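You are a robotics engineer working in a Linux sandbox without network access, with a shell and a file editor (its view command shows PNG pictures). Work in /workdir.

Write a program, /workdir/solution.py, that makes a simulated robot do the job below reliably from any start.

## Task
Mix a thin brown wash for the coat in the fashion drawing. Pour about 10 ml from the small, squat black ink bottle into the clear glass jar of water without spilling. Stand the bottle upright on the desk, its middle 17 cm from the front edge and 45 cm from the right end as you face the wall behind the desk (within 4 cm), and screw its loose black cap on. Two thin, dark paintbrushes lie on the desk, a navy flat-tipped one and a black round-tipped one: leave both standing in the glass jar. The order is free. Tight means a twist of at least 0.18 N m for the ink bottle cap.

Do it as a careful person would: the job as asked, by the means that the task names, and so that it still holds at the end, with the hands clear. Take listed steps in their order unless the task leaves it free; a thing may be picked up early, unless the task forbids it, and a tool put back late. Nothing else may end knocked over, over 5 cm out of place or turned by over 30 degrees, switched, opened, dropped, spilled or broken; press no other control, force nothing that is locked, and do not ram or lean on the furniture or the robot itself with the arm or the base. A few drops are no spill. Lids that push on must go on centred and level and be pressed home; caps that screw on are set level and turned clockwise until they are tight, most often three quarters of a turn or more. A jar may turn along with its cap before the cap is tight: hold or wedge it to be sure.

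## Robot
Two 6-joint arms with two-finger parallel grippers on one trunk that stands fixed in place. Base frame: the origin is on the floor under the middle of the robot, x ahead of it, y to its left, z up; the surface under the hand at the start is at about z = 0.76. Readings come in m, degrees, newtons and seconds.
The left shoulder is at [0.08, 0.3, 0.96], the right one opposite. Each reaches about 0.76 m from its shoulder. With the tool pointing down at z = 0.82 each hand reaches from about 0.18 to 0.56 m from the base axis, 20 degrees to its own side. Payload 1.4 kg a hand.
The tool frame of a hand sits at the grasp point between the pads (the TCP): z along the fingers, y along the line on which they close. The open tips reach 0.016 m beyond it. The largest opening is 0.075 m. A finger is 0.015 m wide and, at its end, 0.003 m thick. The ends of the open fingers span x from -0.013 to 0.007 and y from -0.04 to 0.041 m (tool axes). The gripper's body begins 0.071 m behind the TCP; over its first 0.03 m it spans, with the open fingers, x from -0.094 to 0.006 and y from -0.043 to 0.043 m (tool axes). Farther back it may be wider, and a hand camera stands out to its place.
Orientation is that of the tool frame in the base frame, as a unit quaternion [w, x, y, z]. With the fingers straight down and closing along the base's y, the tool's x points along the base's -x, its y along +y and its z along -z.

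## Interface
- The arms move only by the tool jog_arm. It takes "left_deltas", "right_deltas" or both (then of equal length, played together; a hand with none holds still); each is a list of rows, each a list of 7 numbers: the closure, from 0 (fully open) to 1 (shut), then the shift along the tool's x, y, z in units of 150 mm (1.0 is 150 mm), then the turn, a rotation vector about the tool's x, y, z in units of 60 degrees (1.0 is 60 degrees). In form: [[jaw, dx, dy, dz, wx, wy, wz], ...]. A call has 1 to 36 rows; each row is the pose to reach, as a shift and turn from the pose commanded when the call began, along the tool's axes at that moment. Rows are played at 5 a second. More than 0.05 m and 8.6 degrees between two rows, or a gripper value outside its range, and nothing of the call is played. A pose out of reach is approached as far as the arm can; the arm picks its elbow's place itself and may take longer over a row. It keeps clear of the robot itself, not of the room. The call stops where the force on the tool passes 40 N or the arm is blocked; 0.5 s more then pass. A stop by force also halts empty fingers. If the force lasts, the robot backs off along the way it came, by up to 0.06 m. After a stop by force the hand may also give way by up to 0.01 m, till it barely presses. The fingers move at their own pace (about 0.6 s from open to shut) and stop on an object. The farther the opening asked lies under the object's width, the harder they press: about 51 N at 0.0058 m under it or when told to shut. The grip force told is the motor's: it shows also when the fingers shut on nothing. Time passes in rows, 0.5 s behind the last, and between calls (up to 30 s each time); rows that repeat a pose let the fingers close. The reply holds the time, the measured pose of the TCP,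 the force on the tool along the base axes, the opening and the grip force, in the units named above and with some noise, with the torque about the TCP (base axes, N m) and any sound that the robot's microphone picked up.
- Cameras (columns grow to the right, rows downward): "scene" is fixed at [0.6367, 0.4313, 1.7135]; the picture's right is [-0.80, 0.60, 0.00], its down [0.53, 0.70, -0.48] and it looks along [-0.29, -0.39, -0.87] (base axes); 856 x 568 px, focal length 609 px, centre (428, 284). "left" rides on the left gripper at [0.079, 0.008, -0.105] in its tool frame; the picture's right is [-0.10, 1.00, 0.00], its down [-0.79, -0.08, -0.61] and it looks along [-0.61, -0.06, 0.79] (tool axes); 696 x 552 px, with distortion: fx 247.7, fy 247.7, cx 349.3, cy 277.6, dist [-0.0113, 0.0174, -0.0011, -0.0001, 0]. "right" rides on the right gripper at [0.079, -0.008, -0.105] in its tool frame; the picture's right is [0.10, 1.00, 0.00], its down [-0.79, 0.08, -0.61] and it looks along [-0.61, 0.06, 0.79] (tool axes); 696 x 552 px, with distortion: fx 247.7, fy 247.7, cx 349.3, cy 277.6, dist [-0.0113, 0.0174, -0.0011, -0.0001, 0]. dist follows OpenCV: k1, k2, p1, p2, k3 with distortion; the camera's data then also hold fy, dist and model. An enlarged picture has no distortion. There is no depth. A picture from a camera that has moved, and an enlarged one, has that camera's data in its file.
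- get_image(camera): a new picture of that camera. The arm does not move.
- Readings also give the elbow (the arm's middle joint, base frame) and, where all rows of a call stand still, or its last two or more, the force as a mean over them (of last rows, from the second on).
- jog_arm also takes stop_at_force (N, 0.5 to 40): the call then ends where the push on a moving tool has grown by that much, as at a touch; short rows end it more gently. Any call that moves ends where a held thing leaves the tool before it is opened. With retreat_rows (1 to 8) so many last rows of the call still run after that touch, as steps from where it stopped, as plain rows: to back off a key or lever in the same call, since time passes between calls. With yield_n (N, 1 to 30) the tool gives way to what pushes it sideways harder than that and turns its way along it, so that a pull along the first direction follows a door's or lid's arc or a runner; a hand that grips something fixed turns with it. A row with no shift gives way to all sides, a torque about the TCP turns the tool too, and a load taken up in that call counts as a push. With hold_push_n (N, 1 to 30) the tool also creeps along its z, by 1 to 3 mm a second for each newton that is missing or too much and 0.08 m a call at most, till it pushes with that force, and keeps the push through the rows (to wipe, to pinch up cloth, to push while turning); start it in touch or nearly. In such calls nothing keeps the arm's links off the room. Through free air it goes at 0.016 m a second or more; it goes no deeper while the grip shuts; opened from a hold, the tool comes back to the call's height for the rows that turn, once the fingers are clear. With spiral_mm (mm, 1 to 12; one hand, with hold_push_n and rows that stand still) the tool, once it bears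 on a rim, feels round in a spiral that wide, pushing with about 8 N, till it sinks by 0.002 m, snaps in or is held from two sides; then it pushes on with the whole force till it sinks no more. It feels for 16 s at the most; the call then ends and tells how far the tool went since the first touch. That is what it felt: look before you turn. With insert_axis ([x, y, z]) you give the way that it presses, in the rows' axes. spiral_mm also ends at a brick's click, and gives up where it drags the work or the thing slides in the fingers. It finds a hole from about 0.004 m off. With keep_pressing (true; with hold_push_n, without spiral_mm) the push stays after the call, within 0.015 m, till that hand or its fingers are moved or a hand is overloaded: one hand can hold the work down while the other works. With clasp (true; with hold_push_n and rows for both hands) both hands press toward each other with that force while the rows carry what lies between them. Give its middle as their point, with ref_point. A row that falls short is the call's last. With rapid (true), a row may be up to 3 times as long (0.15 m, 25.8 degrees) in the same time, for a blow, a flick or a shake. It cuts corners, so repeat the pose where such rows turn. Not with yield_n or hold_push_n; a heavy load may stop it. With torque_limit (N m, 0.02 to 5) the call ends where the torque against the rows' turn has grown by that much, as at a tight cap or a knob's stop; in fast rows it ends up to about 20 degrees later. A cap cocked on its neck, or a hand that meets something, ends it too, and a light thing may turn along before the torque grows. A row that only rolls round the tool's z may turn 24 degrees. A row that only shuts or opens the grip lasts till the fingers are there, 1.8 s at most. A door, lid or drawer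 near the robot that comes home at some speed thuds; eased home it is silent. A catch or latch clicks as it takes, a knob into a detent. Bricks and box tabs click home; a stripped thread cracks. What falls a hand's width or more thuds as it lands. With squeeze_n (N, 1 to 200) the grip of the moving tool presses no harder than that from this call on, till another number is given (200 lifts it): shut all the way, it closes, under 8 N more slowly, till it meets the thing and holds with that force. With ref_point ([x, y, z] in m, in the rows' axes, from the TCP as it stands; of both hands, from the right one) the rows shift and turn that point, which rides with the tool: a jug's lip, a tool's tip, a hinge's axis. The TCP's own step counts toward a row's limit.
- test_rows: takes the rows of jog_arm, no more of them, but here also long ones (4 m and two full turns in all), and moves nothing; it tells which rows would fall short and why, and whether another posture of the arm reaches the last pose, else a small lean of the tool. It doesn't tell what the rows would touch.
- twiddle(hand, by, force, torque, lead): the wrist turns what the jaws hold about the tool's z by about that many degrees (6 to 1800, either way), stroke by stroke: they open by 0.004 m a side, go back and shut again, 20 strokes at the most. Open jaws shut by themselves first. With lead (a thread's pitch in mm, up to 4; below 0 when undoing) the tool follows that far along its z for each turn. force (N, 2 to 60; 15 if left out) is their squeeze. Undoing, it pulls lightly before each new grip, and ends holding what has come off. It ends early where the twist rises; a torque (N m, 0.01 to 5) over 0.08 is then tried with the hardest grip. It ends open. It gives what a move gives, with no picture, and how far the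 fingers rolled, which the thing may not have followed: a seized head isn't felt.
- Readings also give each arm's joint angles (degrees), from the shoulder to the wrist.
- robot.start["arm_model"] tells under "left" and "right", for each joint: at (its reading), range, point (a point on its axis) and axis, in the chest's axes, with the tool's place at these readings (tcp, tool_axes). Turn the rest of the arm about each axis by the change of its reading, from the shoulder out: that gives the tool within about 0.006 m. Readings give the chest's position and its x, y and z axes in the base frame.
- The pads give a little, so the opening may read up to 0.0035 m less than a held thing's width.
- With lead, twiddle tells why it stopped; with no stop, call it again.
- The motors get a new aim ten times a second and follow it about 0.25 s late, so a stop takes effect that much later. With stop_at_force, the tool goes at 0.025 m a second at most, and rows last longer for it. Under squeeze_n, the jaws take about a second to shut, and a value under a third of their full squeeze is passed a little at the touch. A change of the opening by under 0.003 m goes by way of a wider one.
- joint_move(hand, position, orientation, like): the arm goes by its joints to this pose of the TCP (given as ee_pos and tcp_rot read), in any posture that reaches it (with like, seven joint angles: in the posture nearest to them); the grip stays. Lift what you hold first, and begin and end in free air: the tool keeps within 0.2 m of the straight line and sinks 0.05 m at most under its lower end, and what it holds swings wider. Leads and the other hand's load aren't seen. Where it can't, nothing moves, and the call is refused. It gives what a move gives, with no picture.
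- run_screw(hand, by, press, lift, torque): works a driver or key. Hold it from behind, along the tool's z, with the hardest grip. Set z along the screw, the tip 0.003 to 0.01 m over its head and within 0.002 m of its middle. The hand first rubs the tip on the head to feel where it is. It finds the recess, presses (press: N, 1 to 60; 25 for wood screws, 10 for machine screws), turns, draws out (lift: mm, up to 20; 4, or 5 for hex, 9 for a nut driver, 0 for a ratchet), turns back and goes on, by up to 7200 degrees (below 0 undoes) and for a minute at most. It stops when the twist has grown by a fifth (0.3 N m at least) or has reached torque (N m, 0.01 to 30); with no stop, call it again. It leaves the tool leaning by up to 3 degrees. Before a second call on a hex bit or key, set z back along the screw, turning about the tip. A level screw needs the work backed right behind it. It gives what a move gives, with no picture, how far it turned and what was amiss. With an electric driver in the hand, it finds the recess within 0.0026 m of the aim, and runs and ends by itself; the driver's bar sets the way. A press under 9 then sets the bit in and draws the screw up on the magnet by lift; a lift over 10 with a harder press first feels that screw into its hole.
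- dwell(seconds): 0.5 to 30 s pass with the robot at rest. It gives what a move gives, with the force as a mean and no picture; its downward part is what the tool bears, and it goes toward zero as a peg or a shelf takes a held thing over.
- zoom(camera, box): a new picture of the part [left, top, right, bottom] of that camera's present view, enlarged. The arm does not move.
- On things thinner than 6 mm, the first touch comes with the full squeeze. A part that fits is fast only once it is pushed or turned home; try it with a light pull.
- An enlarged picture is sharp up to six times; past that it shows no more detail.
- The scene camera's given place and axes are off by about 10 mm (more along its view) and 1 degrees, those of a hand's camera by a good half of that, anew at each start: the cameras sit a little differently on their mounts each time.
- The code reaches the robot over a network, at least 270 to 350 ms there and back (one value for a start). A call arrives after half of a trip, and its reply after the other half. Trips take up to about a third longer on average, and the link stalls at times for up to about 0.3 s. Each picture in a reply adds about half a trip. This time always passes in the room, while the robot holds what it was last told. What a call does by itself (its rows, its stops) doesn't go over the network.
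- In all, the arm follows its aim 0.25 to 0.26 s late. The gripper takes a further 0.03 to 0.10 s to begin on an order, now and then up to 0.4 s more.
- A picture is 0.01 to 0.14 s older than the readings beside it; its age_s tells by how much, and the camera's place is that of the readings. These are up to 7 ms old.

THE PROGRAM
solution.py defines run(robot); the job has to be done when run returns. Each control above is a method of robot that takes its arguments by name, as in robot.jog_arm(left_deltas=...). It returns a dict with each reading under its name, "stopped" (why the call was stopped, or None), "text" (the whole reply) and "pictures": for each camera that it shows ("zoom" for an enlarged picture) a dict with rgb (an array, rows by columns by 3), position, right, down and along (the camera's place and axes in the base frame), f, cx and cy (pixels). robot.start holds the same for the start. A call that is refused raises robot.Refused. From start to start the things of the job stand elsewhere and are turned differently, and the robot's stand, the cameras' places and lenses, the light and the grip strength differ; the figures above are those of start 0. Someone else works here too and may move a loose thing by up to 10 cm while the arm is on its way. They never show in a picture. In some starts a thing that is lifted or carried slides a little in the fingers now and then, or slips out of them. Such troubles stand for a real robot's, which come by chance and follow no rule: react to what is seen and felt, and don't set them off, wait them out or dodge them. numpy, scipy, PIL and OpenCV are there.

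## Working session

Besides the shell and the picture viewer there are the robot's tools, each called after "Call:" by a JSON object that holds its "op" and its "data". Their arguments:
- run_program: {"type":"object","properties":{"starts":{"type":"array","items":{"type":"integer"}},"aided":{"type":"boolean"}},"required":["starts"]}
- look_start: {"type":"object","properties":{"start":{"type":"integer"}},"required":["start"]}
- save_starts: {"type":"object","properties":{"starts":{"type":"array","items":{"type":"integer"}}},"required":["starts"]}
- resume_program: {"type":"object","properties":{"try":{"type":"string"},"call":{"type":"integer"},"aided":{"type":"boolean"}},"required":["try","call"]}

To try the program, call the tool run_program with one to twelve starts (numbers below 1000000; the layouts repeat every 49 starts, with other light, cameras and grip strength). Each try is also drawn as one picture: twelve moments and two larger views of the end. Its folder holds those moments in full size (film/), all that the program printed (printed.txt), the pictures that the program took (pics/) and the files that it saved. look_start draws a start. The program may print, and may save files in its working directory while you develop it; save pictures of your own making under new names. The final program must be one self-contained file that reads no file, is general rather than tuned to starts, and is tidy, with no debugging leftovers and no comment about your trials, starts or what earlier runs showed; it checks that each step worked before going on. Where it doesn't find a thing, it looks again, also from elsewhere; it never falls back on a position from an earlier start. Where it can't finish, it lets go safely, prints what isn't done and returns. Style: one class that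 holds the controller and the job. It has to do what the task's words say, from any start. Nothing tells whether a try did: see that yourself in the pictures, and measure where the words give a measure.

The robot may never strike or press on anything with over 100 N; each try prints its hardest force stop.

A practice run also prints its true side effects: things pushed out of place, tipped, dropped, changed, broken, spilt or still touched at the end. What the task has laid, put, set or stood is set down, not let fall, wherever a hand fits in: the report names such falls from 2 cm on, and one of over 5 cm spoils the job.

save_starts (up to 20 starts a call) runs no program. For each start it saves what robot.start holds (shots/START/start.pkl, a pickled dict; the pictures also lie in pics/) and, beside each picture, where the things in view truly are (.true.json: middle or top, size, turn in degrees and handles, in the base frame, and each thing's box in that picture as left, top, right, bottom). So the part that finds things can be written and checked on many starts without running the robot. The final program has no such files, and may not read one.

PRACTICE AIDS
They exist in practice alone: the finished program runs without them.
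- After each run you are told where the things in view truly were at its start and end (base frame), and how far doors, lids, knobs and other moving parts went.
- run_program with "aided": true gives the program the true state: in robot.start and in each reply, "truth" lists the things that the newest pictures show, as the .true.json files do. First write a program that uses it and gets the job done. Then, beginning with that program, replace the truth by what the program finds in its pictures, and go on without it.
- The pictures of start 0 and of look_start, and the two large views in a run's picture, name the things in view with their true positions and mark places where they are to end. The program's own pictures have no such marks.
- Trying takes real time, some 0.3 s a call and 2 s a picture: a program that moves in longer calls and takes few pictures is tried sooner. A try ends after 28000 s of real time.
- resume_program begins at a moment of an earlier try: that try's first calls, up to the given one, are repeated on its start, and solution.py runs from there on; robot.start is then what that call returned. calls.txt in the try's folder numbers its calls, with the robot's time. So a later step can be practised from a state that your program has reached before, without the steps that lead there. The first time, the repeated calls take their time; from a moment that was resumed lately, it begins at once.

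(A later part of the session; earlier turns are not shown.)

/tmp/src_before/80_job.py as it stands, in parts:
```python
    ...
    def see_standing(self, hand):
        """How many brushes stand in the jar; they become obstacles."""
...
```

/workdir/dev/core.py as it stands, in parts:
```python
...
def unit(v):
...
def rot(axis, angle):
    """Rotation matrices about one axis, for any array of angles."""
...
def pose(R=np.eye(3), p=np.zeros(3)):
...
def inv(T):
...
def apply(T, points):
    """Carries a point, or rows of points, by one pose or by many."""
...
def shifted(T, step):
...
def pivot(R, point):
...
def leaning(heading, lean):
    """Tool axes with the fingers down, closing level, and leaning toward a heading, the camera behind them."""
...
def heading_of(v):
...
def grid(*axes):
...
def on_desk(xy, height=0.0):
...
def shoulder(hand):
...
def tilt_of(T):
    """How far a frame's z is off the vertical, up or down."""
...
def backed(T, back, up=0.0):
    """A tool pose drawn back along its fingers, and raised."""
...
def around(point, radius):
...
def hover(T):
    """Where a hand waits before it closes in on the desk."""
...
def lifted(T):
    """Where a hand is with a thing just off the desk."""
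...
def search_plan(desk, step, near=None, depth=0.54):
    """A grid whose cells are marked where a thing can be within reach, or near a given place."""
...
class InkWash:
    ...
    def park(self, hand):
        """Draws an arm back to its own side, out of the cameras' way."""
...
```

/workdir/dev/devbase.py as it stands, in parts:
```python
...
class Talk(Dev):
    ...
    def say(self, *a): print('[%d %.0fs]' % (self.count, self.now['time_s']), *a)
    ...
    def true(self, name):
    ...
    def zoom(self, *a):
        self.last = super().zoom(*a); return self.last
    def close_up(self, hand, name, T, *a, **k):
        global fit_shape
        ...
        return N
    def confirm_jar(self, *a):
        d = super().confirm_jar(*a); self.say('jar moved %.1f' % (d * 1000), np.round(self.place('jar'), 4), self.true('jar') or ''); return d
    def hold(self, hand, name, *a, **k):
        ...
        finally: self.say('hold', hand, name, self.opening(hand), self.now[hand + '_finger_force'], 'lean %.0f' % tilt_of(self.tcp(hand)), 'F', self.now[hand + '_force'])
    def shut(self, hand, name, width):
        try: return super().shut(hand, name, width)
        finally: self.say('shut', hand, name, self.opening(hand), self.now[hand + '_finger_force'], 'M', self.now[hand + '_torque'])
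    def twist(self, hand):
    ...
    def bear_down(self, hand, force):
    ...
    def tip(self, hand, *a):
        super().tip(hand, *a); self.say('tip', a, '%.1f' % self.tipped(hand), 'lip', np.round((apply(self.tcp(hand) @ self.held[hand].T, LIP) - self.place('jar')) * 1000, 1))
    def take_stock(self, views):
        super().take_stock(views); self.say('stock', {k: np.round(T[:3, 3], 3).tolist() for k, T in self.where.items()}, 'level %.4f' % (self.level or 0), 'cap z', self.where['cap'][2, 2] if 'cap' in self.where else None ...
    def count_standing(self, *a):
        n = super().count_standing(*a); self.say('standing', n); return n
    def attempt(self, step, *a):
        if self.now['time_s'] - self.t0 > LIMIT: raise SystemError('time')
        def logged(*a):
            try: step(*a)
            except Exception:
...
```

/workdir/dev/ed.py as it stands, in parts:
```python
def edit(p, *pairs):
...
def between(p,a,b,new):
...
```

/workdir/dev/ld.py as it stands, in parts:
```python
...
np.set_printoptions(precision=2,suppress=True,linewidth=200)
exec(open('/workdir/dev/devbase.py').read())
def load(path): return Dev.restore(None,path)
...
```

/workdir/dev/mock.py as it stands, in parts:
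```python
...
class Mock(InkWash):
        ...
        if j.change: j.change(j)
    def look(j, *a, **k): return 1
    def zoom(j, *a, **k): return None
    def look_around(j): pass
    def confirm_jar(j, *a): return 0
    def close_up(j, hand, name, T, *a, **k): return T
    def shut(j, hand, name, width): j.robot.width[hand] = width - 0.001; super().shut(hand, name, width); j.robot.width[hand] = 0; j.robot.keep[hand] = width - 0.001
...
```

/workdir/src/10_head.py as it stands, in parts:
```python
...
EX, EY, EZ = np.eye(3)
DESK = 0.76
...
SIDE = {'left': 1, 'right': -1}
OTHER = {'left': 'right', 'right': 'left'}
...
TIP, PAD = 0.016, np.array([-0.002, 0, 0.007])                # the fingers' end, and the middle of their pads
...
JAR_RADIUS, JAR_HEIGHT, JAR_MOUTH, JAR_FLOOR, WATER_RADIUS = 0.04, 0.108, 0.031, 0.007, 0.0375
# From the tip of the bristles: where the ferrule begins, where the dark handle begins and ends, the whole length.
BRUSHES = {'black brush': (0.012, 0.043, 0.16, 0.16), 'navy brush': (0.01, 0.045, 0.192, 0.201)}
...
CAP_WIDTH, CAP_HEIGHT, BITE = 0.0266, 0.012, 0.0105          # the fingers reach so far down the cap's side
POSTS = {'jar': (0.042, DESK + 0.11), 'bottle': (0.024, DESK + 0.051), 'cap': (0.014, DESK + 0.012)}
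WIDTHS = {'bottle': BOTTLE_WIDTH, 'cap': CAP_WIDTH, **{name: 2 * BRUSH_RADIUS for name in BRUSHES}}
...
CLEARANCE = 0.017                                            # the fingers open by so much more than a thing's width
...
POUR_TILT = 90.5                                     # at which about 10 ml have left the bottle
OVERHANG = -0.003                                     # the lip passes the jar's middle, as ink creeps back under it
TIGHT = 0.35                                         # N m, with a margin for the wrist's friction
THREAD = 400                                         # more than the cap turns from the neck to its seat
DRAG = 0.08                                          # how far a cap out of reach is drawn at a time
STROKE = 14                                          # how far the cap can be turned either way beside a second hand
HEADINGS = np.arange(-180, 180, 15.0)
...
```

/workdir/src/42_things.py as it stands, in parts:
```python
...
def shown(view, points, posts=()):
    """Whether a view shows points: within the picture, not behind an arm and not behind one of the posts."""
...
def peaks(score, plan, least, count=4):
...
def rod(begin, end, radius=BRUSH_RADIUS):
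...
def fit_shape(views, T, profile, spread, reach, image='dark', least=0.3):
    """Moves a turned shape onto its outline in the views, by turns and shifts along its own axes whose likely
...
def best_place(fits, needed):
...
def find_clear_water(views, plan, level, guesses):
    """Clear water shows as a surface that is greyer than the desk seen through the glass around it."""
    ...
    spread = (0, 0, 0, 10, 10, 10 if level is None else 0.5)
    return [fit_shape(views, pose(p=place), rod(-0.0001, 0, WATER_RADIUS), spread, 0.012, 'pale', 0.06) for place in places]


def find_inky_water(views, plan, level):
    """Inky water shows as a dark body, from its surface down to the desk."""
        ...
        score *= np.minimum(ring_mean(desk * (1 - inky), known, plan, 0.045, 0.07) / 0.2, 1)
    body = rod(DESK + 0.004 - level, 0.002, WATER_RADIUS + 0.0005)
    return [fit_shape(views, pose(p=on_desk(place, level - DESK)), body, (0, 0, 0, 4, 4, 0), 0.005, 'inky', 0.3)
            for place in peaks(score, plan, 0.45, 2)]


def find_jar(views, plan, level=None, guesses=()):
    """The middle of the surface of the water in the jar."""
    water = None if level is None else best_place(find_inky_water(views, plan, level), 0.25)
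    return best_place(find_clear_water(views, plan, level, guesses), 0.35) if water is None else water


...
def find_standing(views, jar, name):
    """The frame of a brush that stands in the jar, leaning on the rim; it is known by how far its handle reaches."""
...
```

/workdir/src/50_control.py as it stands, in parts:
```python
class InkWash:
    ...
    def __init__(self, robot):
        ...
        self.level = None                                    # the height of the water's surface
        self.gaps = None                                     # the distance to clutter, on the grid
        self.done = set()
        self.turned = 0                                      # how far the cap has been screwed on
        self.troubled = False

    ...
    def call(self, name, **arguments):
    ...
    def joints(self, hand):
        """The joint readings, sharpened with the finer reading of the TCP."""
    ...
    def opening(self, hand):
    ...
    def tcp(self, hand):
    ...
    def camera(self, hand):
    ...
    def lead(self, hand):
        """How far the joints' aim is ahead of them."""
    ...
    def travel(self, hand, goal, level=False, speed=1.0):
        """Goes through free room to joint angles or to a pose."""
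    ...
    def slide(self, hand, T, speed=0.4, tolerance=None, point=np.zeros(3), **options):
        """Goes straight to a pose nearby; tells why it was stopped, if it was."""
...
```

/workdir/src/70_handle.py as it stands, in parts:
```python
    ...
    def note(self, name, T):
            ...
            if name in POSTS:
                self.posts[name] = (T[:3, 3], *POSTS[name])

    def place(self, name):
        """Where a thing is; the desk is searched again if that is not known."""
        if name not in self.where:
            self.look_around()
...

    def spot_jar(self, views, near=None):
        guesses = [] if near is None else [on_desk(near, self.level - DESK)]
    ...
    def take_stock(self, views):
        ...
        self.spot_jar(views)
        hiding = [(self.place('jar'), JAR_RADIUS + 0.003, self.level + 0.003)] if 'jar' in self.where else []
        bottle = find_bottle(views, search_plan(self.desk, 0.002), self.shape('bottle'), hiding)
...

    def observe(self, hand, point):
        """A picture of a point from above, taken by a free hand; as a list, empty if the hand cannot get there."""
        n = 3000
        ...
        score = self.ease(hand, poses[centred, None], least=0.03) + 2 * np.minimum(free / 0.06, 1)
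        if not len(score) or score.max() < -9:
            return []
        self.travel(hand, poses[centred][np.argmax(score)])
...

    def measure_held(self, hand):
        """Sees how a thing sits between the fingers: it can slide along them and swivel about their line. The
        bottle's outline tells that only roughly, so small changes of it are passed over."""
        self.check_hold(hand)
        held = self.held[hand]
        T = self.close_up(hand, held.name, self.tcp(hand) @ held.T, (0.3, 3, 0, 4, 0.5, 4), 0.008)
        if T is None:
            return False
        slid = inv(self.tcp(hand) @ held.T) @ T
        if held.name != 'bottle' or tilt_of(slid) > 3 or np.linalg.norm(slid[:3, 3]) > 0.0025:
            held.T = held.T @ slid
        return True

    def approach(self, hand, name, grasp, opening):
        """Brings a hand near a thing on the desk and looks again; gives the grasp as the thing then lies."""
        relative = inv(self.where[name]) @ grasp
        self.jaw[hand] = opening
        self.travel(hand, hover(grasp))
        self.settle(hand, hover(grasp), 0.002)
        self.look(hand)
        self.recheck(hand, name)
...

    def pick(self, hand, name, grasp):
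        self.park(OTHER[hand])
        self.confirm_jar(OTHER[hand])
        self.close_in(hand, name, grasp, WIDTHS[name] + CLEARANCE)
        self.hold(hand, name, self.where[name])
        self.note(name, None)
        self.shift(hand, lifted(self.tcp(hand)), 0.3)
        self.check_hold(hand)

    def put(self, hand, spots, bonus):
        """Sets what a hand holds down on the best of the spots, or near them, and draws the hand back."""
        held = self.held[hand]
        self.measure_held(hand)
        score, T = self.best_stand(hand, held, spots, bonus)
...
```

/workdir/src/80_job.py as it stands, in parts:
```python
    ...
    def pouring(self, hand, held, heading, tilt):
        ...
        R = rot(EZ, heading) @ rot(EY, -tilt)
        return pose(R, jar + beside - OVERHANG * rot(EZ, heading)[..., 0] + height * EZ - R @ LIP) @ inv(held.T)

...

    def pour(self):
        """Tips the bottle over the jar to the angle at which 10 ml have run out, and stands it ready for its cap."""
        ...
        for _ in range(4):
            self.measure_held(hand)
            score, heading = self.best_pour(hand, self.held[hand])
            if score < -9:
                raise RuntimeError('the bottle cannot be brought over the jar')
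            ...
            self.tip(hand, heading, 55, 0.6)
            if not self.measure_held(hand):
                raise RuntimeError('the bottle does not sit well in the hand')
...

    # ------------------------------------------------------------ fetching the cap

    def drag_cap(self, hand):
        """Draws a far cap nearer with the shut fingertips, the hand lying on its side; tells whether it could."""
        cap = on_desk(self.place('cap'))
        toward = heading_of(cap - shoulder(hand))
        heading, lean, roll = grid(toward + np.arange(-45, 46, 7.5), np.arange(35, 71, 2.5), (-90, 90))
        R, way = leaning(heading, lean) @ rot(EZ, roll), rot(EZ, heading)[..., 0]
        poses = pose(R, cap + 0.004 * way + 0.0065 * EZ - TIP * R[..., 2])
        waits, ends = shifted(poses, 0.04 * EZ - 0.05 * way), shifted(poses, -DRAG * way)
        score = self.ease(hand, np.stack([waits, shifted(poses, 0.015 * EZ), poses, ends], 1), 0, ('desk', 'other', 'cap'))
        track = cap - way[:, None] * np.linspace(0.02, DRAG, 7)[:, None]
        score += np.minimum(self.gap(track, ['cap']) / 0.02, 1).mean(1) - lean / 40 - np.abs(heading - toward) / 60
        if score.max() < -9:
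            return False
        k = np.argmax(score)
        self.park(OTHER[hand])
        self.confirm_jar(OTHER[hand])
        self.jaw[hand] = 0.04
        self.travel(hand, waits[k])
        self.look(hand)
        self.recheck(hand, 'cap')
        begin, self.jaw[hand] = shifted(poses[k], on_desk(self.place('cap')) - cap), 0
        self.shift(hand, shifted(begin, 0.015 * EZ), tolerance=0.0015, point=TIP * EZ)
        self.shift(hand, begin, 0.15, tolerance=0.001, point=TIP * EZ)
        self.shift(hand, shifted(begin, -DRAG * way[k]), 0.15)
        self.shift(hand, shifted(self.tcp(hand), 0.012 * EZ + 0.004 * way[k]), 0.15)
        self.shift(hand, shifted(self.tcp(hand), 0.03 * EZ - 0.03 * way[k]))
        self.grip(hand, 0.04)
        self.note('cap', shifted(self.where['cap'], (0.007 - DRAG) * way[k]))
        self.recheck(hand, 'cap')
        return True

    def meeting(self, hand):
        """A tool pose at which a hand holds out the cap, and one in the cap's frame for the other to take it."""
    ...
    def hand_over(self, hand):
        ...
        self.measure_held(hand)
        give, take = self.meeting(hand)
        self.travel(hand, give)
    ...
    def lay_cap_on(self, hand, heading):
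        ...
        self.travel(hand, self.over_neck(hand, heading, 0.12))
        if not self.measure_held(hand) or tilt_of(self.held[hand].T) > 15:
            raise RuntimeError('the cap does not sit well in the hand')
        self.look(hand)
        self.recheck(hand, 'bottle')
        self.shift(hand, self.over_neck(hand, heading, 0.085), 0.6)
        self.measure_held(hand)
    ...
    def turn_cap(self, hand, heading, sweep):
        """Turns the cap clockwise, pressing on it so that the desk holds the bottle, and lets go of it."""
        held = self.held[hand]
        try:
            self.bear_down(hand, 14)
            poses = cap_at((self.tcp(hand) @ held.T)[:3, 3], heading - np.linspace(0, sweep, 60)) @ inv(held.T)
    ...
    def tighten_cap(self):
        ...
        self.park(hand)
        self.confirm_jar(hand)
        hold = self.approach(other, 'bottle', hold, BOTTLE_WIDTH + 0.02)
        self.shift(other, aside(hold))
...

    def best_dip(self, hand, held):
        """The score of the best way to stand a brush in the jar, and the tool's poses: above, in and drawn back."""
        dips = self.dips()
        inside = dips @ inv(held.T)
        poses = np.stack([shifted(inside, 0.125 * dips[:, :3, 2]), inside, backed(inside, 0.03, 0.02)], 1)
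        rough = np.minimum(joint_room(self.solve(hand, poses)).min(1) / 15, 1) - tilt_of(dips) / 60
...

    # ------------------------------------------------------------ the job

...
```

```bash
cd /workdir && python3 - <<'E'
import sys; sys.path.insert(0,'dev')
from ed import *
edit('src/10_head.py',
("OVERHANG = -0.003                                     # the lip passes the jar's middle, as ink creeps back under it\n",
 "THROW = 0.005                                        # the lip stays short of the jar's middle, as the stream falls forward\n"),
("DRAG = 0.08                                          # how far a cap out of reach is drawn at a time",
 "DRAG = 0.08                                          # how far a cap out of reach is drawn at a time"))
edit('src/50_control.py',
("        self.gaps = None   ","        self.standing = {}                                   # the poses of the brushes in the jar, from its foot\n        self.gaps = None   "),
("        self.turned = 0    ","        self.pours = 0\n        self.turned = 0    "))
edit('src/42_things.py',
("rod(-0.0001, 0, WATER_RADIUS), spread, 0.012, 'pale', 0.06) for place in places]","SURFACE, spread, 0.012, 'pale', 0.06) for place in places]"),
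('''    body = rod(DESK + 0.004 - level, 0.002, WATER_RADIUS + 0.0005)
    return [fit_shape(views, pose(p=on_desk(place, level - DESK)), body, (0, 0, 0, 4, 4, 0), 0.005, 'inky', 0.3)
            for place in peaks(score, plan, 0.45, 2)]''','''    body = rod(DESK + 0.004 - level, 0.002, WATER_RADIUS + 0.0005)
    return best_place([fit_shape(views, pose(p=on_desk(place, level - DESK)), body, (0, 0, 0, 4, 4, 0), 0.005, 'inky')
                       for place in peaks(score, plan, 0.45, 2)], 0.25)'''),
('''    return [fit_shape(views, pose(p=place), SURFACE, spread, 0.012, 'pale', 0.06) for place in places]''',
 '''    return best_place([fit_shape(views, pose(p=place), SURFACE, spread, 0.012, 'pale', 0.06) for place in places], 0.35)'''),
('''    water = None if level is None else best_place(find_inky_water(views, plan, level), 0.25)
    return best_place(find_clear_water(views, plan, level, guesses), 0.35) if water is None else water''',
'''    water = None if level is None else find_inky_water(views, plan, level)
    return find_clear_water(views, plan, level, guesses) if water is None else water'''))
edit('src/10_head.py',("# From the tip of the bristles","SURFACE = np.array([(0, -0.0001), (WATER_RADIUS, -0.0001), (WATER_RADIUS, 0), (0, 0)])\n# From the tip of the bristles"))

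edit('src/70_handle.py',
('''                self.posts[name] = (T[:3, 3], *POSTS[name])
''','''                self.posts[name] = (T[:3, 3], *POSTS[name])
        for brush, stand in self.standing.items() if name == 'jar' and T is not None else ():
            for k, point in enumerate(apply(T @ stand, np.linspace(0.12, BRUSHES[brush][3], 5)[:, None] * EZ)):
                self.posts[brush, k] = (point, 0.007, point[2])
'''))
between('src/70_handle.py','    def spot_jar(','        hiding = [','''    def take_stock(self, views):
        """Finds the things that the job still needs, and maps the clutter around them."""
        self.where.clear()
        water = find_jar(views, search_plan(self.desk, 0.002), self.level)
        if water is not None:
            self.level = self.level or water[2]
            self.note('jar', pose(p=on_desk(water)))
''')
edit('src/70_handle.py',
('''    def observe(self, hand, point):
        """A picture of a point from above, taken by a free hand; as a list, empty if the hand cannot get there."""''',
'''    def observe(self, hand, point, taken=()):
        """A free hand's picture of a point from above, from another side than those taken; as a list, which is
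        empty if the hand cannot get there."""'''),
('''        if not len(score) or score.max() < -9:
            return []''','''        for view in taken:
            score += 3 * np.minimum(np.linalg.norm(sight[centred] - unit(point - view.T[:3, 3]), axis=1), 0.6)
        if not len(score) or score.max() < -9:
            return []'''))
between('src/70_handle.py','    def confirm_jar(','    def close_up(','''    def surface(self):
        return on_desk(self.place('jar'), self.level - DESK)

    def jar_pictures(self, helper):
        """Ever more pictures of the jar: the scene camera's, unless an arm is in its way, then a free hand's."""
        rim = self.surface() + WATER_RADIUS * rot(EZ, HEADINGS)[..., 0]
        view = self.zoom('scene', self.scene, around(self.surface(), 0.15), 140)
        views = [view] if view is not None and shown(view, rim).mean() > 0.7 else []
        if views:
            yield views
        for _ in range(2):
            views += self.observe(helper, self.surface(), views) or [self.look(OTHER[helper])]
            self.park(helper)
            yield views

    def jar_in_place(self, helper):
        """Looks whether the jar still stands where it did; if it has been moved, its new place is noted."""
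        before = self.surface()
        for views in self.jar_pictures(helper):
            water = find_jar(views, search_plan(self.desk, 0.002, before), self.level, [before])
            if water is not None and np.linalg.norm((water - before)[:2]) < 0.006:
                return True
            if water is not None and len(views) > 1:
                self.note('jar', pose(p=on_desk(water)))
                return False
        raise RuntimeError('the jar is not where it was')

''')
between('src/70_handle.py','    def measure_held(','    def approach(','''    def measure_held(self, hand):
        """Sees how far the bottle or the cap has slid between the fingers; tells whether it showed."""
        self.check_hold(hand)
        held = self.held[hand]
        if held.name in BRUSHES:
            return False
        T = self.close_up(hand, held.name, self.tcp(hand) @ held.T, (0.3, 0.3, 0, 4, 0.5, 4), 0.008)
        if T is not None:
            held.T = pose(held.T[:3, :3], apply(inv(self.tcp(hand)), T[:3, 3]))
        return T is not None

''')
edit('src/70_handle.py',
('''    def pick(self, hand, name, grasp):
        self.park(OTHER[hand])
        self.confirm_jar(OTHER[hand])
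        self.close_in(hand, name, grasp, WIDTHS[name] + CLEARANCE)
        self.hold(hand, name, self.where[name])
        self.note(name, None)
        self.shift(hand, lifted(self.tcp(hand)), 0.3)
        self.check_hold(hand)
''','''    def pick(self, hand, name, grasp):
        """Takes a thing off the desk; gives its pose in the tool frame as it was before the lift."""
        self.park(OTHER[hand])
        self.jar_in_place(OTHER[hand])
        self.close_in(hand, name, grasp, WIDTHS[name] + CLEARANCE)
        self.hold(hand, name, self.where[name])
        self.note(name, None)
        self.measure_held(hand)
        seat = self.held[hand].T
        self.shift(hand, lifted(self.tcp(hand)), 0.3)
        self.check_hold(hand)
        return seat
'''),
('''        held = self.held[hand]
        self.measure_held(hand)
        score, T = self.best_stand''','''        held = self.held[hand]
        score, T = self.best_stand'''))

edit('src/80_job.py',("- OVERHANG * rot(EZ, heading)[..., 0]","+ THROW * rot(EZ, heading)[..., 0]"))
between('src/80_job.py','    def pour(self):','    # ------------------------------------------------------------ fetching','''    def in_seat(self, hand, seat):
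        """Whether the bottle sits as it was grasped. A swivel about the fingers' line hardly changes its outline,
        but it then shows farther across them."""
        return self.measure_held(hand) and abs((inv(seat) @ self.held[hand].T)[0, 3]) < 0.0014

    def bring_to_jar(self, hand):
        """Carries the bottle upright to the jar's side; gives the heading to pour from."""
        for _ in range(4):
            score, heading = self.best_pour(hand, self.held[hand])
            if score < -9:
                break
            self.travel(hand, self.pouring(hand, self.held[hand], heading, np.zeros(())), level=True, speed=0.7)
            if self.jar_in_place(OTHER[hand]):
                return heading
        raise RuntimeError('the bottle cannot be brought over the jar')

    def tip_out(self, hand, seat):
        """Tips the bottle to the angle at which 10 ml have run out: briskly, as a trickle would creep down its neck.
        Does not begin if the bottle has swivelled in the fingers; tells whether it has poured."""
        heading = self.bring_to_jar(hand)
        try:
            self.tip(hand, heading, 55, 0.6)
            if not self.in_seat(hand, seat):
                return False
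            self.tip(hand, heading, 68, 0.3)
            self.settle(hand, self.pouring(hand, self.held[hand], heading, np.array(68.0)), 0.0015)
            self.tip(hand, heading, POUR_TILT, 0.5)
            self.call('dwell', seconds=3)
            self.check_hold(hand)
            return True
        finally:
            if self.holding(hand):
                self.tip(hand, heading, 0, 0.6)

    def ink_has_arrived(self, helper):
        """Looks whether the water has turned dark or, if the ink is slow to mix, has risen."""
        for views in self.jar_pictures(helper):
            T, support = fit_shape(views, pose(p=self.surface()), SURFACE, (0, 0, 0, 0.5, 0.5, 5), 0.006, 'pale', 0.06)
            inky = find_inky_water(views, search_plan(self.desk, 0.002, self.surface()), self.level)
            if inky is not None or (support > 0.35 and T[2, 3] > self.level + 0.0006):
                return True
        return False

    def pour(self):
        """Pours, and stands the bottle ready for its cap. Tipping it to the same angle again adds nothing if the ink
        has run out already, so that is done once more at most."""
        hand, grasp = self.pour_plan()
        spots, home = self.capping_spots(), on_desk(self.place('bottle'))
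        if not self.tip_out(hand, self.pick(hand, 'bottle', grasp)):
            return self.put(hand, home[None], np.zeros(1))
        self.pours += 1
        self.done.add('ink poured')
        self.put(hand, *spots)
        self.park(hand)
        if self.pours == 1 and not self.ink_has_arrived(hand):
            self.done.remove('ink poured')

''')
between('src/80_job.py','    def drag_cap(','    def meeting(','''    def drag_cap(self, hand):
        """Draws a far cap nearer, the hand lying on its side and bearing on the far rim with its shut fingers; tells
        whether it could."""
        cap = on_desk(self.place('cap'))
        toward = heading_of(cap - shoulder(hand))
        heading, lean, roll = grid(toward + np.arange(-45, 46, 7.5), np.arange(40, 63, 2.5), (-90, 90))
        R, way = leaning(heading, lean) @ rot(EZ, roll), rot(EZ, heading)[..., 0]
        poses = pose(R, cap + 0.02 * way + (CAP_HEIGHT + 0.001) * EZ - TIP * R[..., 2])
        waits, ends = shifted(poses, 0.04 * EZ - 0.065 * way), shifted(poses, -DRAG * way)
        score = self.ease(hand, np.stack([waits, shifted(poses, 0.015 * EZ), poses, ends], 1), 0, ('desk', 'other', 'cap'))
        track = cap - way[:, None] * np.linspace(0.02, DRAG, 7)[:, None]
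        score += np.minimum(self.gap(track, ['cap']) / 0.02, 1).mean(1) - lean / 40 - np.abs(heading - toward) / 60
        if score.max() < -9:
            return False
        k = np.argmax(score)
        self.park(OTHER[hand])
        self.jar_in_place(OTHER[hand])
        begin = self.approach(hand, 'cap', poses[k], 0.04, waits[k])
        self.jaw[hand] = 0
        self.shift(hand, shifted(begin, 0.012 * EZ), tolerance=0.0015, point=TIP * EZ)
        self.shift(hand, begin, 0.15)
        self.bear_down(hand, 2.5)
        self.shift(hand, shifted(self.tcp(hand), -DRAG * way[k]), 0.15)
        self.bear_down(hand, 0)
        self.shift(hand, shifted(self.tcp(hand), 0.02 * EZ), 0.2)
        self.shift(hand, shifted(self.tcp(hand), 0.02 * EZ - 0.06 * way[k]))
        self.grip(hand, 0.04)
        self.note('cap', shifted(self.where['cap'], -DRAG * way[k]))
        self.find_again(hand, 'cap')
        return True

''')
edit('src/70_handle.py',
('''    def approach(self, hand, name, grasp, opening):
        """Brings a hand near a thing on the desk and looks again; gives the grasp as the thing then lies."""
        relative = inv(self.where[name]) @ grasp
        self.jaw[hand] = opening
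        self.travel(hand, hover(grasp))
        self.settle(hand, hover(grasp), 0.002)
''','''    def approach(self, hand, name, grasp, opening, wait=None):
        """Brings a hand near a thing on the desk and looks again; gives the grasp as the thing then lies."""
        relative, wait = inv(self.where[name]) @ grasp, hover(grasp) if wait is None else wait
        self.jaw[hand] = opening
        self.travel(hand, wait)
        self.settle(hand, wait, 0.003)
'''))
edit('src/80_job.py',
("        self.find_again(hand, 'cap')\n","        self.recheck(hand, 'cap')\n"),
('''        self.measure_held(hand)
        give, take = self.meeting(hand)''','''        give, take = self.meeting(hand)'''),
('''        if not self.measure_held(hand) or tilt_of(self.held[hand].T) > 15:''','''        if not self.measure_held(hand):'''),
('''        self.measure_held(hand)
        self.recheck(hand, 'bottle')
        rim =''','''        self.recheck(hand, 'bottle')
        rim ='''),
("        self.confirm_jar(hand)\n","        self.jar_in_place(hand)\n"),
('''"""The score of the best way to stand a brush in the jar, and the tool's poses: above, in and drawn back."""''',
 '''"""The score of the best way to stand a brush in the jar, and the tool's poses above and in it."""'''),
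('''        poses = np.stack([shifted(inside, 0.125 * dips[:, :3, 2]), inside, backed(inside, 0.03, 0.02)], 1)''',
 '''        poses = np.stack([shifted(inside, self.place('jar') + (JAR_HEIGHT + 0.02) * EZ - dips[:, :3, 3]), inside], 1)'''))
between('src/80_job.py','    def count_standing(','    # ------------------------------------------------------------ the job','''    def see_standing(self, name):
        """Looks whether a brush stands in the jar; it then becomes an obstacle."""
        jar = self.place('jar')
        hand = min(SIDE, key=lambda hand: np.linalg.norm(shoulder(hand) - jar))
        self.posts['handles'], views = (jar, 0.075, DESK + BRUSHES[name][3]), []
        try:
            self.park(OTHER[hand])
            for _ in range(2):
                views += self.observe(hand, jar + 0.12 * EZ, views)
            self.park(hand)
        finally:
            del self.posts['handles']
        views.append(self.zoom('scene', self.scene, around(jar + 0.12 * EZ, 0.12), 140))
        T = find_standing([view for view in views if view is not None], jar, name)
        if T is not None:
            self.standing[name] = inv(self.where['jar']) @ T
            self.note('jar', self.where['jar'])
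        return T is not None

    def dip_brush(self, name):
        """Takes a brush off the desk, lowers it into the jar, lets go and draws the hand up along it."""
        hand, grasp = self.brush_plan(name)
        self.pick(hand, name, grasp)
        for _ in range(4):
            score, (above, inside) = self.best_dip(hand, self.held[hand])
            if score < -9:
                raise RuntimeError(f'the {name} cannot be brought into the jar')
            self.travel(hand, above, speed=0.8)
            if self.jar_in_place(OTHER[hand]):
                break
        self.check_hold(hand)
        self.settle(hand, above, 0.002)
        if self.slide(hand, inside, 0.35, tolerance=0.002):
            self.shift(hand, above)
            raise RuntimeError(f'the {name} does not go into the jar')
        self.let_go(hand)
        self.shift(hand, above, 0.35)

    def stand_brush(self, name):
        if name in self.where or not self.see_standing(name):
            self.dip_brush(name)
            if not self.see_standing(name):
                raise RuntimeError(f'the {name} is not to be seen in the jar')
        self.done.add(f'{name} in the jar')

''')
edit('dev/devbase.py',
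('''    def confirm_jar(self, *a):
        d = super().confirm_jar(*a); self.say('jar moved %.1f' % (d * 1000), np.round(self.place('jar'), 4), self.true('jar') or ''); return d''',
'''    def jar_in_place(self, *a):
        global find_jar
        real, b = find_jar, self.surface()
        def spy(views, *a): w = real(views, *a); self.say('jar', len(views), None if w is None else np.round((w - b) * 1000, 1)); return w
        find_jar = spy
        try: d = super().jar_in_place(*a)
        finally: find_jar = real
        if not d: self.say('JAR MOVED', np.round(self.place('jar'), 4), self.true('jar') or '')
        return d
    def ink_has_arrived(self, *a):
        d = super().ink_has_arrived(*a); self.say('ink arrived', d); return d
    def settle(self, hand, T, tolerance=0.0008, *a, **k):
        d = super().settle(hand, T, tolerance, *a, **k)
        if d > tolerance + 0.0005: self.say('UNSETTLED', hand, '%.1f' % (d * 1000), np.round((T - self.tcp(hand))[:3, 3] * 1000, 1), 'q', np.round(self.joints(hand), 1), 'lead', np.round(self.lead(hand), 1), 'F', self.now[hand + '_force'], self.now['text'][:150].split('\\n')[0])
        return d'''),
('''    def count_standing(self, *a):
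        n = super().count_standing(*a); self.say('standing', n); return n''',
'''    def see_standing(self, name):
        n = super().see_standing(name); self.say('standing', name, n, n and 'tilt %.0f' % tilt_of(self.standing[name])); return n'''),
('''    def shut(self, hand, name, width):
        try: return super().shut(hand, name, width)
        finally: self.say('shut', hand, name, self.opening(hand), self.now[hand + '_finger_force'], 'M', self.now[hand + '_torque'])''',
'''    def grip(self, hand, opening, *a, **k):
        r = super().grip(hand, opening, *a, **k)
        if opening == 0: self.say('shut', hand, r, self.now[hand + '_finger_force'], 'tip z %.1f' % (apply(self.tcp(hand), TIP * EZ)[2] * 1000 - 760))
        return r'''))
edit('dev/mock.py',("    def confirm_jar(j, *a): return 0\n","""    def jar_in_place(j, helper):
        if j.held[OTHER[helper]]:
            if not j.observe(helper, j.surface()): j.notes.append('noobs')
            j.park(helper)
        return True
    def ink_has_arrived(j, h): return True
"""),("    def look(j, *a, **k): return 1\n","    def look(j, hand, **k): return SimpleNamespace(T=j.camera(hand))\n"))
between('dev/mock.py','    def count_standing(','    def best_dip(','''    def see_standing(j, name):
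        def fake(views, jar, name):
            if len(views) < 2: j.notes.append('fewviews')
            T = j.last_dip; return pivot(rot(np.cross(EZ, T[:3, 2]), (33 - tilt_of(T)) / 2), T[:3, 3]) @ T
        core.find_standing = fake
        return super().see_standing(name)
''')
E
dev/build.sh; grep -n "confirm_jar\|spot_jar" src/*; export OMP_NUM_THREADS=1; (python3 dev/mock.py $(seq 0 2 48) > /tmp/m0.txt 2>&1 &) ; python3 dev/mock.py $(seq 1 2 47) > /tmp/m1.txt 2>&1; sleep 20; cat /tmp/m0.txt /tmp/m1.txt | grep -v "^The job" | sort -n | cut -c1-200
```

```text
built
0 8 bottle:r8 cap:l43 brace1.2r bottle:r0 black :l10 navy b:r0 calls 139 T 422 cpu 14 [-0. -0.]
1 8 bottle:r0 bottle:l8 noobs cap:l50 brace1.5r bottle:r0 black :l20 navy b:l10 noobs calls 147 T 445 cpu 15 [-0. -0.]
2 8 bottle:r8 dragl cap:l43 brace0.9r bottle:r0 black :l20 navy b:r10 calls 150 T 464 cpu 17 [-0. -0.]
3 8 bottle:r0 cap:l43 brace1.5r black :l10 navy b:r0 calls 128 T 387 cpu 10 [-22.   1.]
4 8 bottle:r0 nodragl dragr cap:r43 cap:r0 brace1.3r black :l20 noobs navy b:l10 noobs calls 143 T 429 cpu 9 [-21.   0.]
5 8 bottle:r49 bottle:r8 cap:l40 brace1.2l bottle:r30 black :l0 navy b:r20 noobs calls 155 T 451 cpu 11 [-0.  0.]
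6 8 bottle:r8 cap:l50 brace0.9r bottle:r0 black :l20 navy b:l10 calls 138 T 415 cpu 16 [-0. -0.]
7 8 bottle:r8 cap:l43 brace1.1r bottle:r0 black :l10 navy b:r0 calls 149 T 445 cpu 13 [-0. -0.]
8 8 bottle:r0 dragl cap:l43 brace1.3r black :l20 noobs navy b:l10 noobs calls 131 T 388 cpu 10 [-21.   0.]
9 8 bottle:r42 bottle:r8 noobs cap:l40 brace1.2l bottle:r30 black :l0 navy b:l10 calls 157 T 453 cpu 14 [-0.  0.]
10 8 bottle:r0 cap:l43 brace1.5r black :l10 noobs navy b:r0 calls 121 T 367 cpu 9 [-22.   1.]
11 8 bottle:r0 cap:l43 brace1.5r black :l10 navy b:r0 calls 126 T 382 cpu 10 [-21.   2.]
12 7 bottle:r8 noobs cap:l43 brace1.1r bottle:r0 black :l10 noobs navy b:r0 TROUBLE the right hand was stopped: it fell short calls 134 T 406 cpu 11 [-0. -0.]
13 8 bottle:r8 cap:l40 brace1.0r black :l0 navy b:r0 calls 143 T 415 cpu 11 [ -3. -16.]
14 8 bottle:r8 cap:l43 brace0.8r bottle:r0 black :l10 navy b:r0 calls 138 T 420 cpu 15 [-0. -0.]
15 8 bottle:r0 noobs cap:l43 brace1.5r black :l10 noobs navy b:r0 calls 118 T 364 cpu 9 [-21.   0.]
16 8 bottle:r8 cap:l50 brace1.0r bottle:r0 black :l20 navy b:l10 noobs calls 135 T 410 cpu 13 [-0. -0.]
17 8 bottle:r0 cap:l43 brace1.5r bottle:r0 black :l10 navy b:r0 calls 138 T 416 cpu 14 [-0. -0.]
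18 8 bottle:r8 cap:l43 brace1.3r bottle:r42 black :l10 noobs navy b:r0 calls 138 T 425 cpu 12 [-0.  0.]
19 8 bottle:r8 noobs dragl cap:l43 brace1.0r bottle:r0 black :l20 navy b:l10 noobs calls 146 T 442 cpu 13 [-0. -0.]
20 8 bottle:r8 cap:l50 brace1.1r bottle:r0 black :l20 noobs navy b:l10 noobs calls 131 T 388 cpu 10 [-0. -0.]
21 8 bottle:r0 cap:l43 brace1.5r black :l10 navy b:r0 calls 123 T 384 cpu 10 [-21.   2.]
22 8 bottle:r8 cap:l43 brace1.5r bottle:r0 black :l10 navy b:r0 calls 139 T 419 cpu 12 [-0. -0.]
23 8 bottle:r0 cap:l40 brace1.5r black :l0 navy b:r10 calls 125 T 399 cpu 11 [19.  2.]
24 8 bottle:r0 dragl cap:l43 brace1.5r black :l20 noobs navy b:l10 calls 135 T 408 cpu 9 [-22.   2.]
25 8 bottle:r8 cap:l43 brace1.5r black :l0 navy b:r0 calls 125 T 385 cpu 11 [19.  2.]
26 8 bottle:r0 cap:l45 brace1.5r black :l10 navy b:r0 calls 126 T 389 cpu 9 [-21.   2.]
27 8 bottle:r0 cap:l45 brace1.5r black :l10 navy b:r0 calls 125 T 386 cpu 9 [-21.   2.]
28 8 bottle:r49 bottle:r8 cap:l40 brace1.2l bottle:r30 black :l0 navy b:l10 calls 161 T 472 cpu 12 [0. 0.]
29 8 bottle:r42 bottle:r8 cap:l40 brace1.2l bottle:r30 black :l0 navy b:r40 calls 152 T 457 cpu 12 [0. 0.]
30 8 bottle:r0 dragl cap:l43 brace1.5r bottle:r0 black :l20 noobs navy b:l10 calls 152 T 451 cpu 11 [-0. -0.]
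31 8 bottle:r8 cap:l47 brace1.0r bottle:r0 black :l10 noobs navy b:r0 noobs calls 133 T 395 cpu 12 [-0. -0.]
32 5 bottle:r8 noobs nodragl cap:r35 cap:r0 brace1.0r TROUBLE the right hand finds no free way calls 99 T 290 cpu 25 [ 39. 240.]
33 8 bottle:r0 cap:l45 brace1.5r black :l10 navy b:r0 noobs calls 123 T 378 cpu 9 [-21.   2.]
34 8 bottle:r8 dragl cap:l43 brace1.0r bottle:r0 black :l20 navy b:r10 noobs calls 149 T 455 cpu 12 [-0. -0.]
35 8 bottle:r8 dragl cap:l43 brace1.0r bottle:r0 black :l20 noobs navy b:r10 noobs calls 146 T 429 cpu 12 [-0. -0.]
36 8 bottle:r8 cap:l47 brace1.3r bottle:r0 black :l10 navy b:r0 noobs calls 137 T 413 cpu 10 [-0. -0.]
37 8 bottle:r8 dragl cap:l43 brace1.2r bottle:r0 black :l20 navy b:r10 noobs calls 149 T 445 cpu 12 [-0. -0.]
38 8 bottle:r8 dragl cap:l43 brace0.9r bottle:r0 black :l20 navy b:l10 noobs calls 148 T 451 cpu 12 [-0. -0.]
39 8 bottle:r8 dragl cap:l43 brace0.8r bottle:r0 black :l20 navy b:l10 calls 154 T 458 cpu 12 [-0. -0.]
40 8 bottle:r0 nodragl dragr cap:r43 cap:r0 brace1.5r black :l20 noobs navy b:l10 noobs calls 146 T 426 cpu 10 [-21.   0.]
41 8 bottle:r49 bottle:r8 cap:l40 brace1.2l bottle:r30 black :l0 navy b:r10 noobs calls 154 T 454 cpu 11 [-0.  0.]
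42 8 bottle:r0 cap:l40 brace1.5r black :l0 navy b:r10 calls 125 T 390 cpu 10 [19.  2.]
43 8 bottle:l8 nodragr cap:l40 cap:l0 brace1.5l black :l10 navy b:l0 navy b:l10 calls 152 T 458 cpu 17 [ 2. 22.]
44 8 bottle:r8 dragl cap:l43 brace1.1r bottle:r0 black :l20 navy b:r10 calls 155 T 465 cpu 12 [-0. -0.]
45 8 bottle:r8 cap:l43 brace0.9r bottle:r0 black :l0 navy b:r0 noobs calls 137 T 404 cpu 17 [-0. -0.]
46 8 bottle:r8 noobs dragl cap:l43 brace1.4r bottle:r0 black :l20 noobs navy b:l10 noobs calls 143 T 426 cpu 11 [-0. -0.]
47 8 bottle:r8 cap:l50 brace0.6r bottle:r0 black :l20 navy b:r10 calls 143 T 426 cpu 12 [-0. -0.]
48 8 bottle:r8 cap:l43 brace1.0r bottle:r0 black :l10 navy b:r0 calls 143 T 428 cpu 13 [-0. -0.]
```

```bash
cd /workdir && ls && ls src dev runs | head -150 && wc -l src/* solution.py
```

```text
__pycache__
dev
pics
runs
shots
solution.py
src
start0
view
dev:
build.sh
core.py
devbase.py
e1.py
e2.py
e3.py
e4.py
e5.py
e6.py
e7.py
e8.py
ed.py
empty.py
exp2.py
exp3.py
full.py
kin.py
ld.py
mk.sh
mock.py
mont.py
py
reg.py
summ.py
summ2.py
t.py
t10.py
t11.py
t12.py
t13.py
t14.py
t15.py
t16.py
t17.py
t18.py
t19.py
t2.py
t20.py
t21.py
t22.py
t23.py
t24.py
t25.py
t26.py
t27.py
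t28.py
t29.py
t3.py
t30.py
t31.py
t32.py
t4.py
t5.py
t6.py
t7.py
t8.py
t9.py
util.py
variants.txt
views.py

runs:
004_start2
005_start15
005_start2
005_start7
006_start2
007_start0
007_start32
007_start9
008_start0
009_start0
010_start0
011_start0
012_start15
012_start17
012_start19
012_start2
012_start24
012_start32
012_start35
012_start43
012_start47
012_start5
013_start15
014_start15
015_start15
016_start15
017_start1
017_start13
017_start2
017_start23
017_start25
017_start4
017_start43
017_start5
018_start4
019_start23
020_start4
021_start4
022_start4
023_start4
024_start4
025_start4
026_start4

src:
10_head.py
20_geom.py
30_vision.py
40_find.py
42_things.py
50_control.py
60_survey.py
70_handle.py
80_job.py
90_run.py
    76 src/10_head.py
   237 src/20_geom.py
   187 src/30_vision.py
    38 src/40_find.py
   276 src/42_things.py
   313 src/50_control.py
   213 src/60_survey.py
   343 src/70_handle.py
   517 src/80_job.py
     4 src/90_run.py
  2204 solution.py
  4408 total
```

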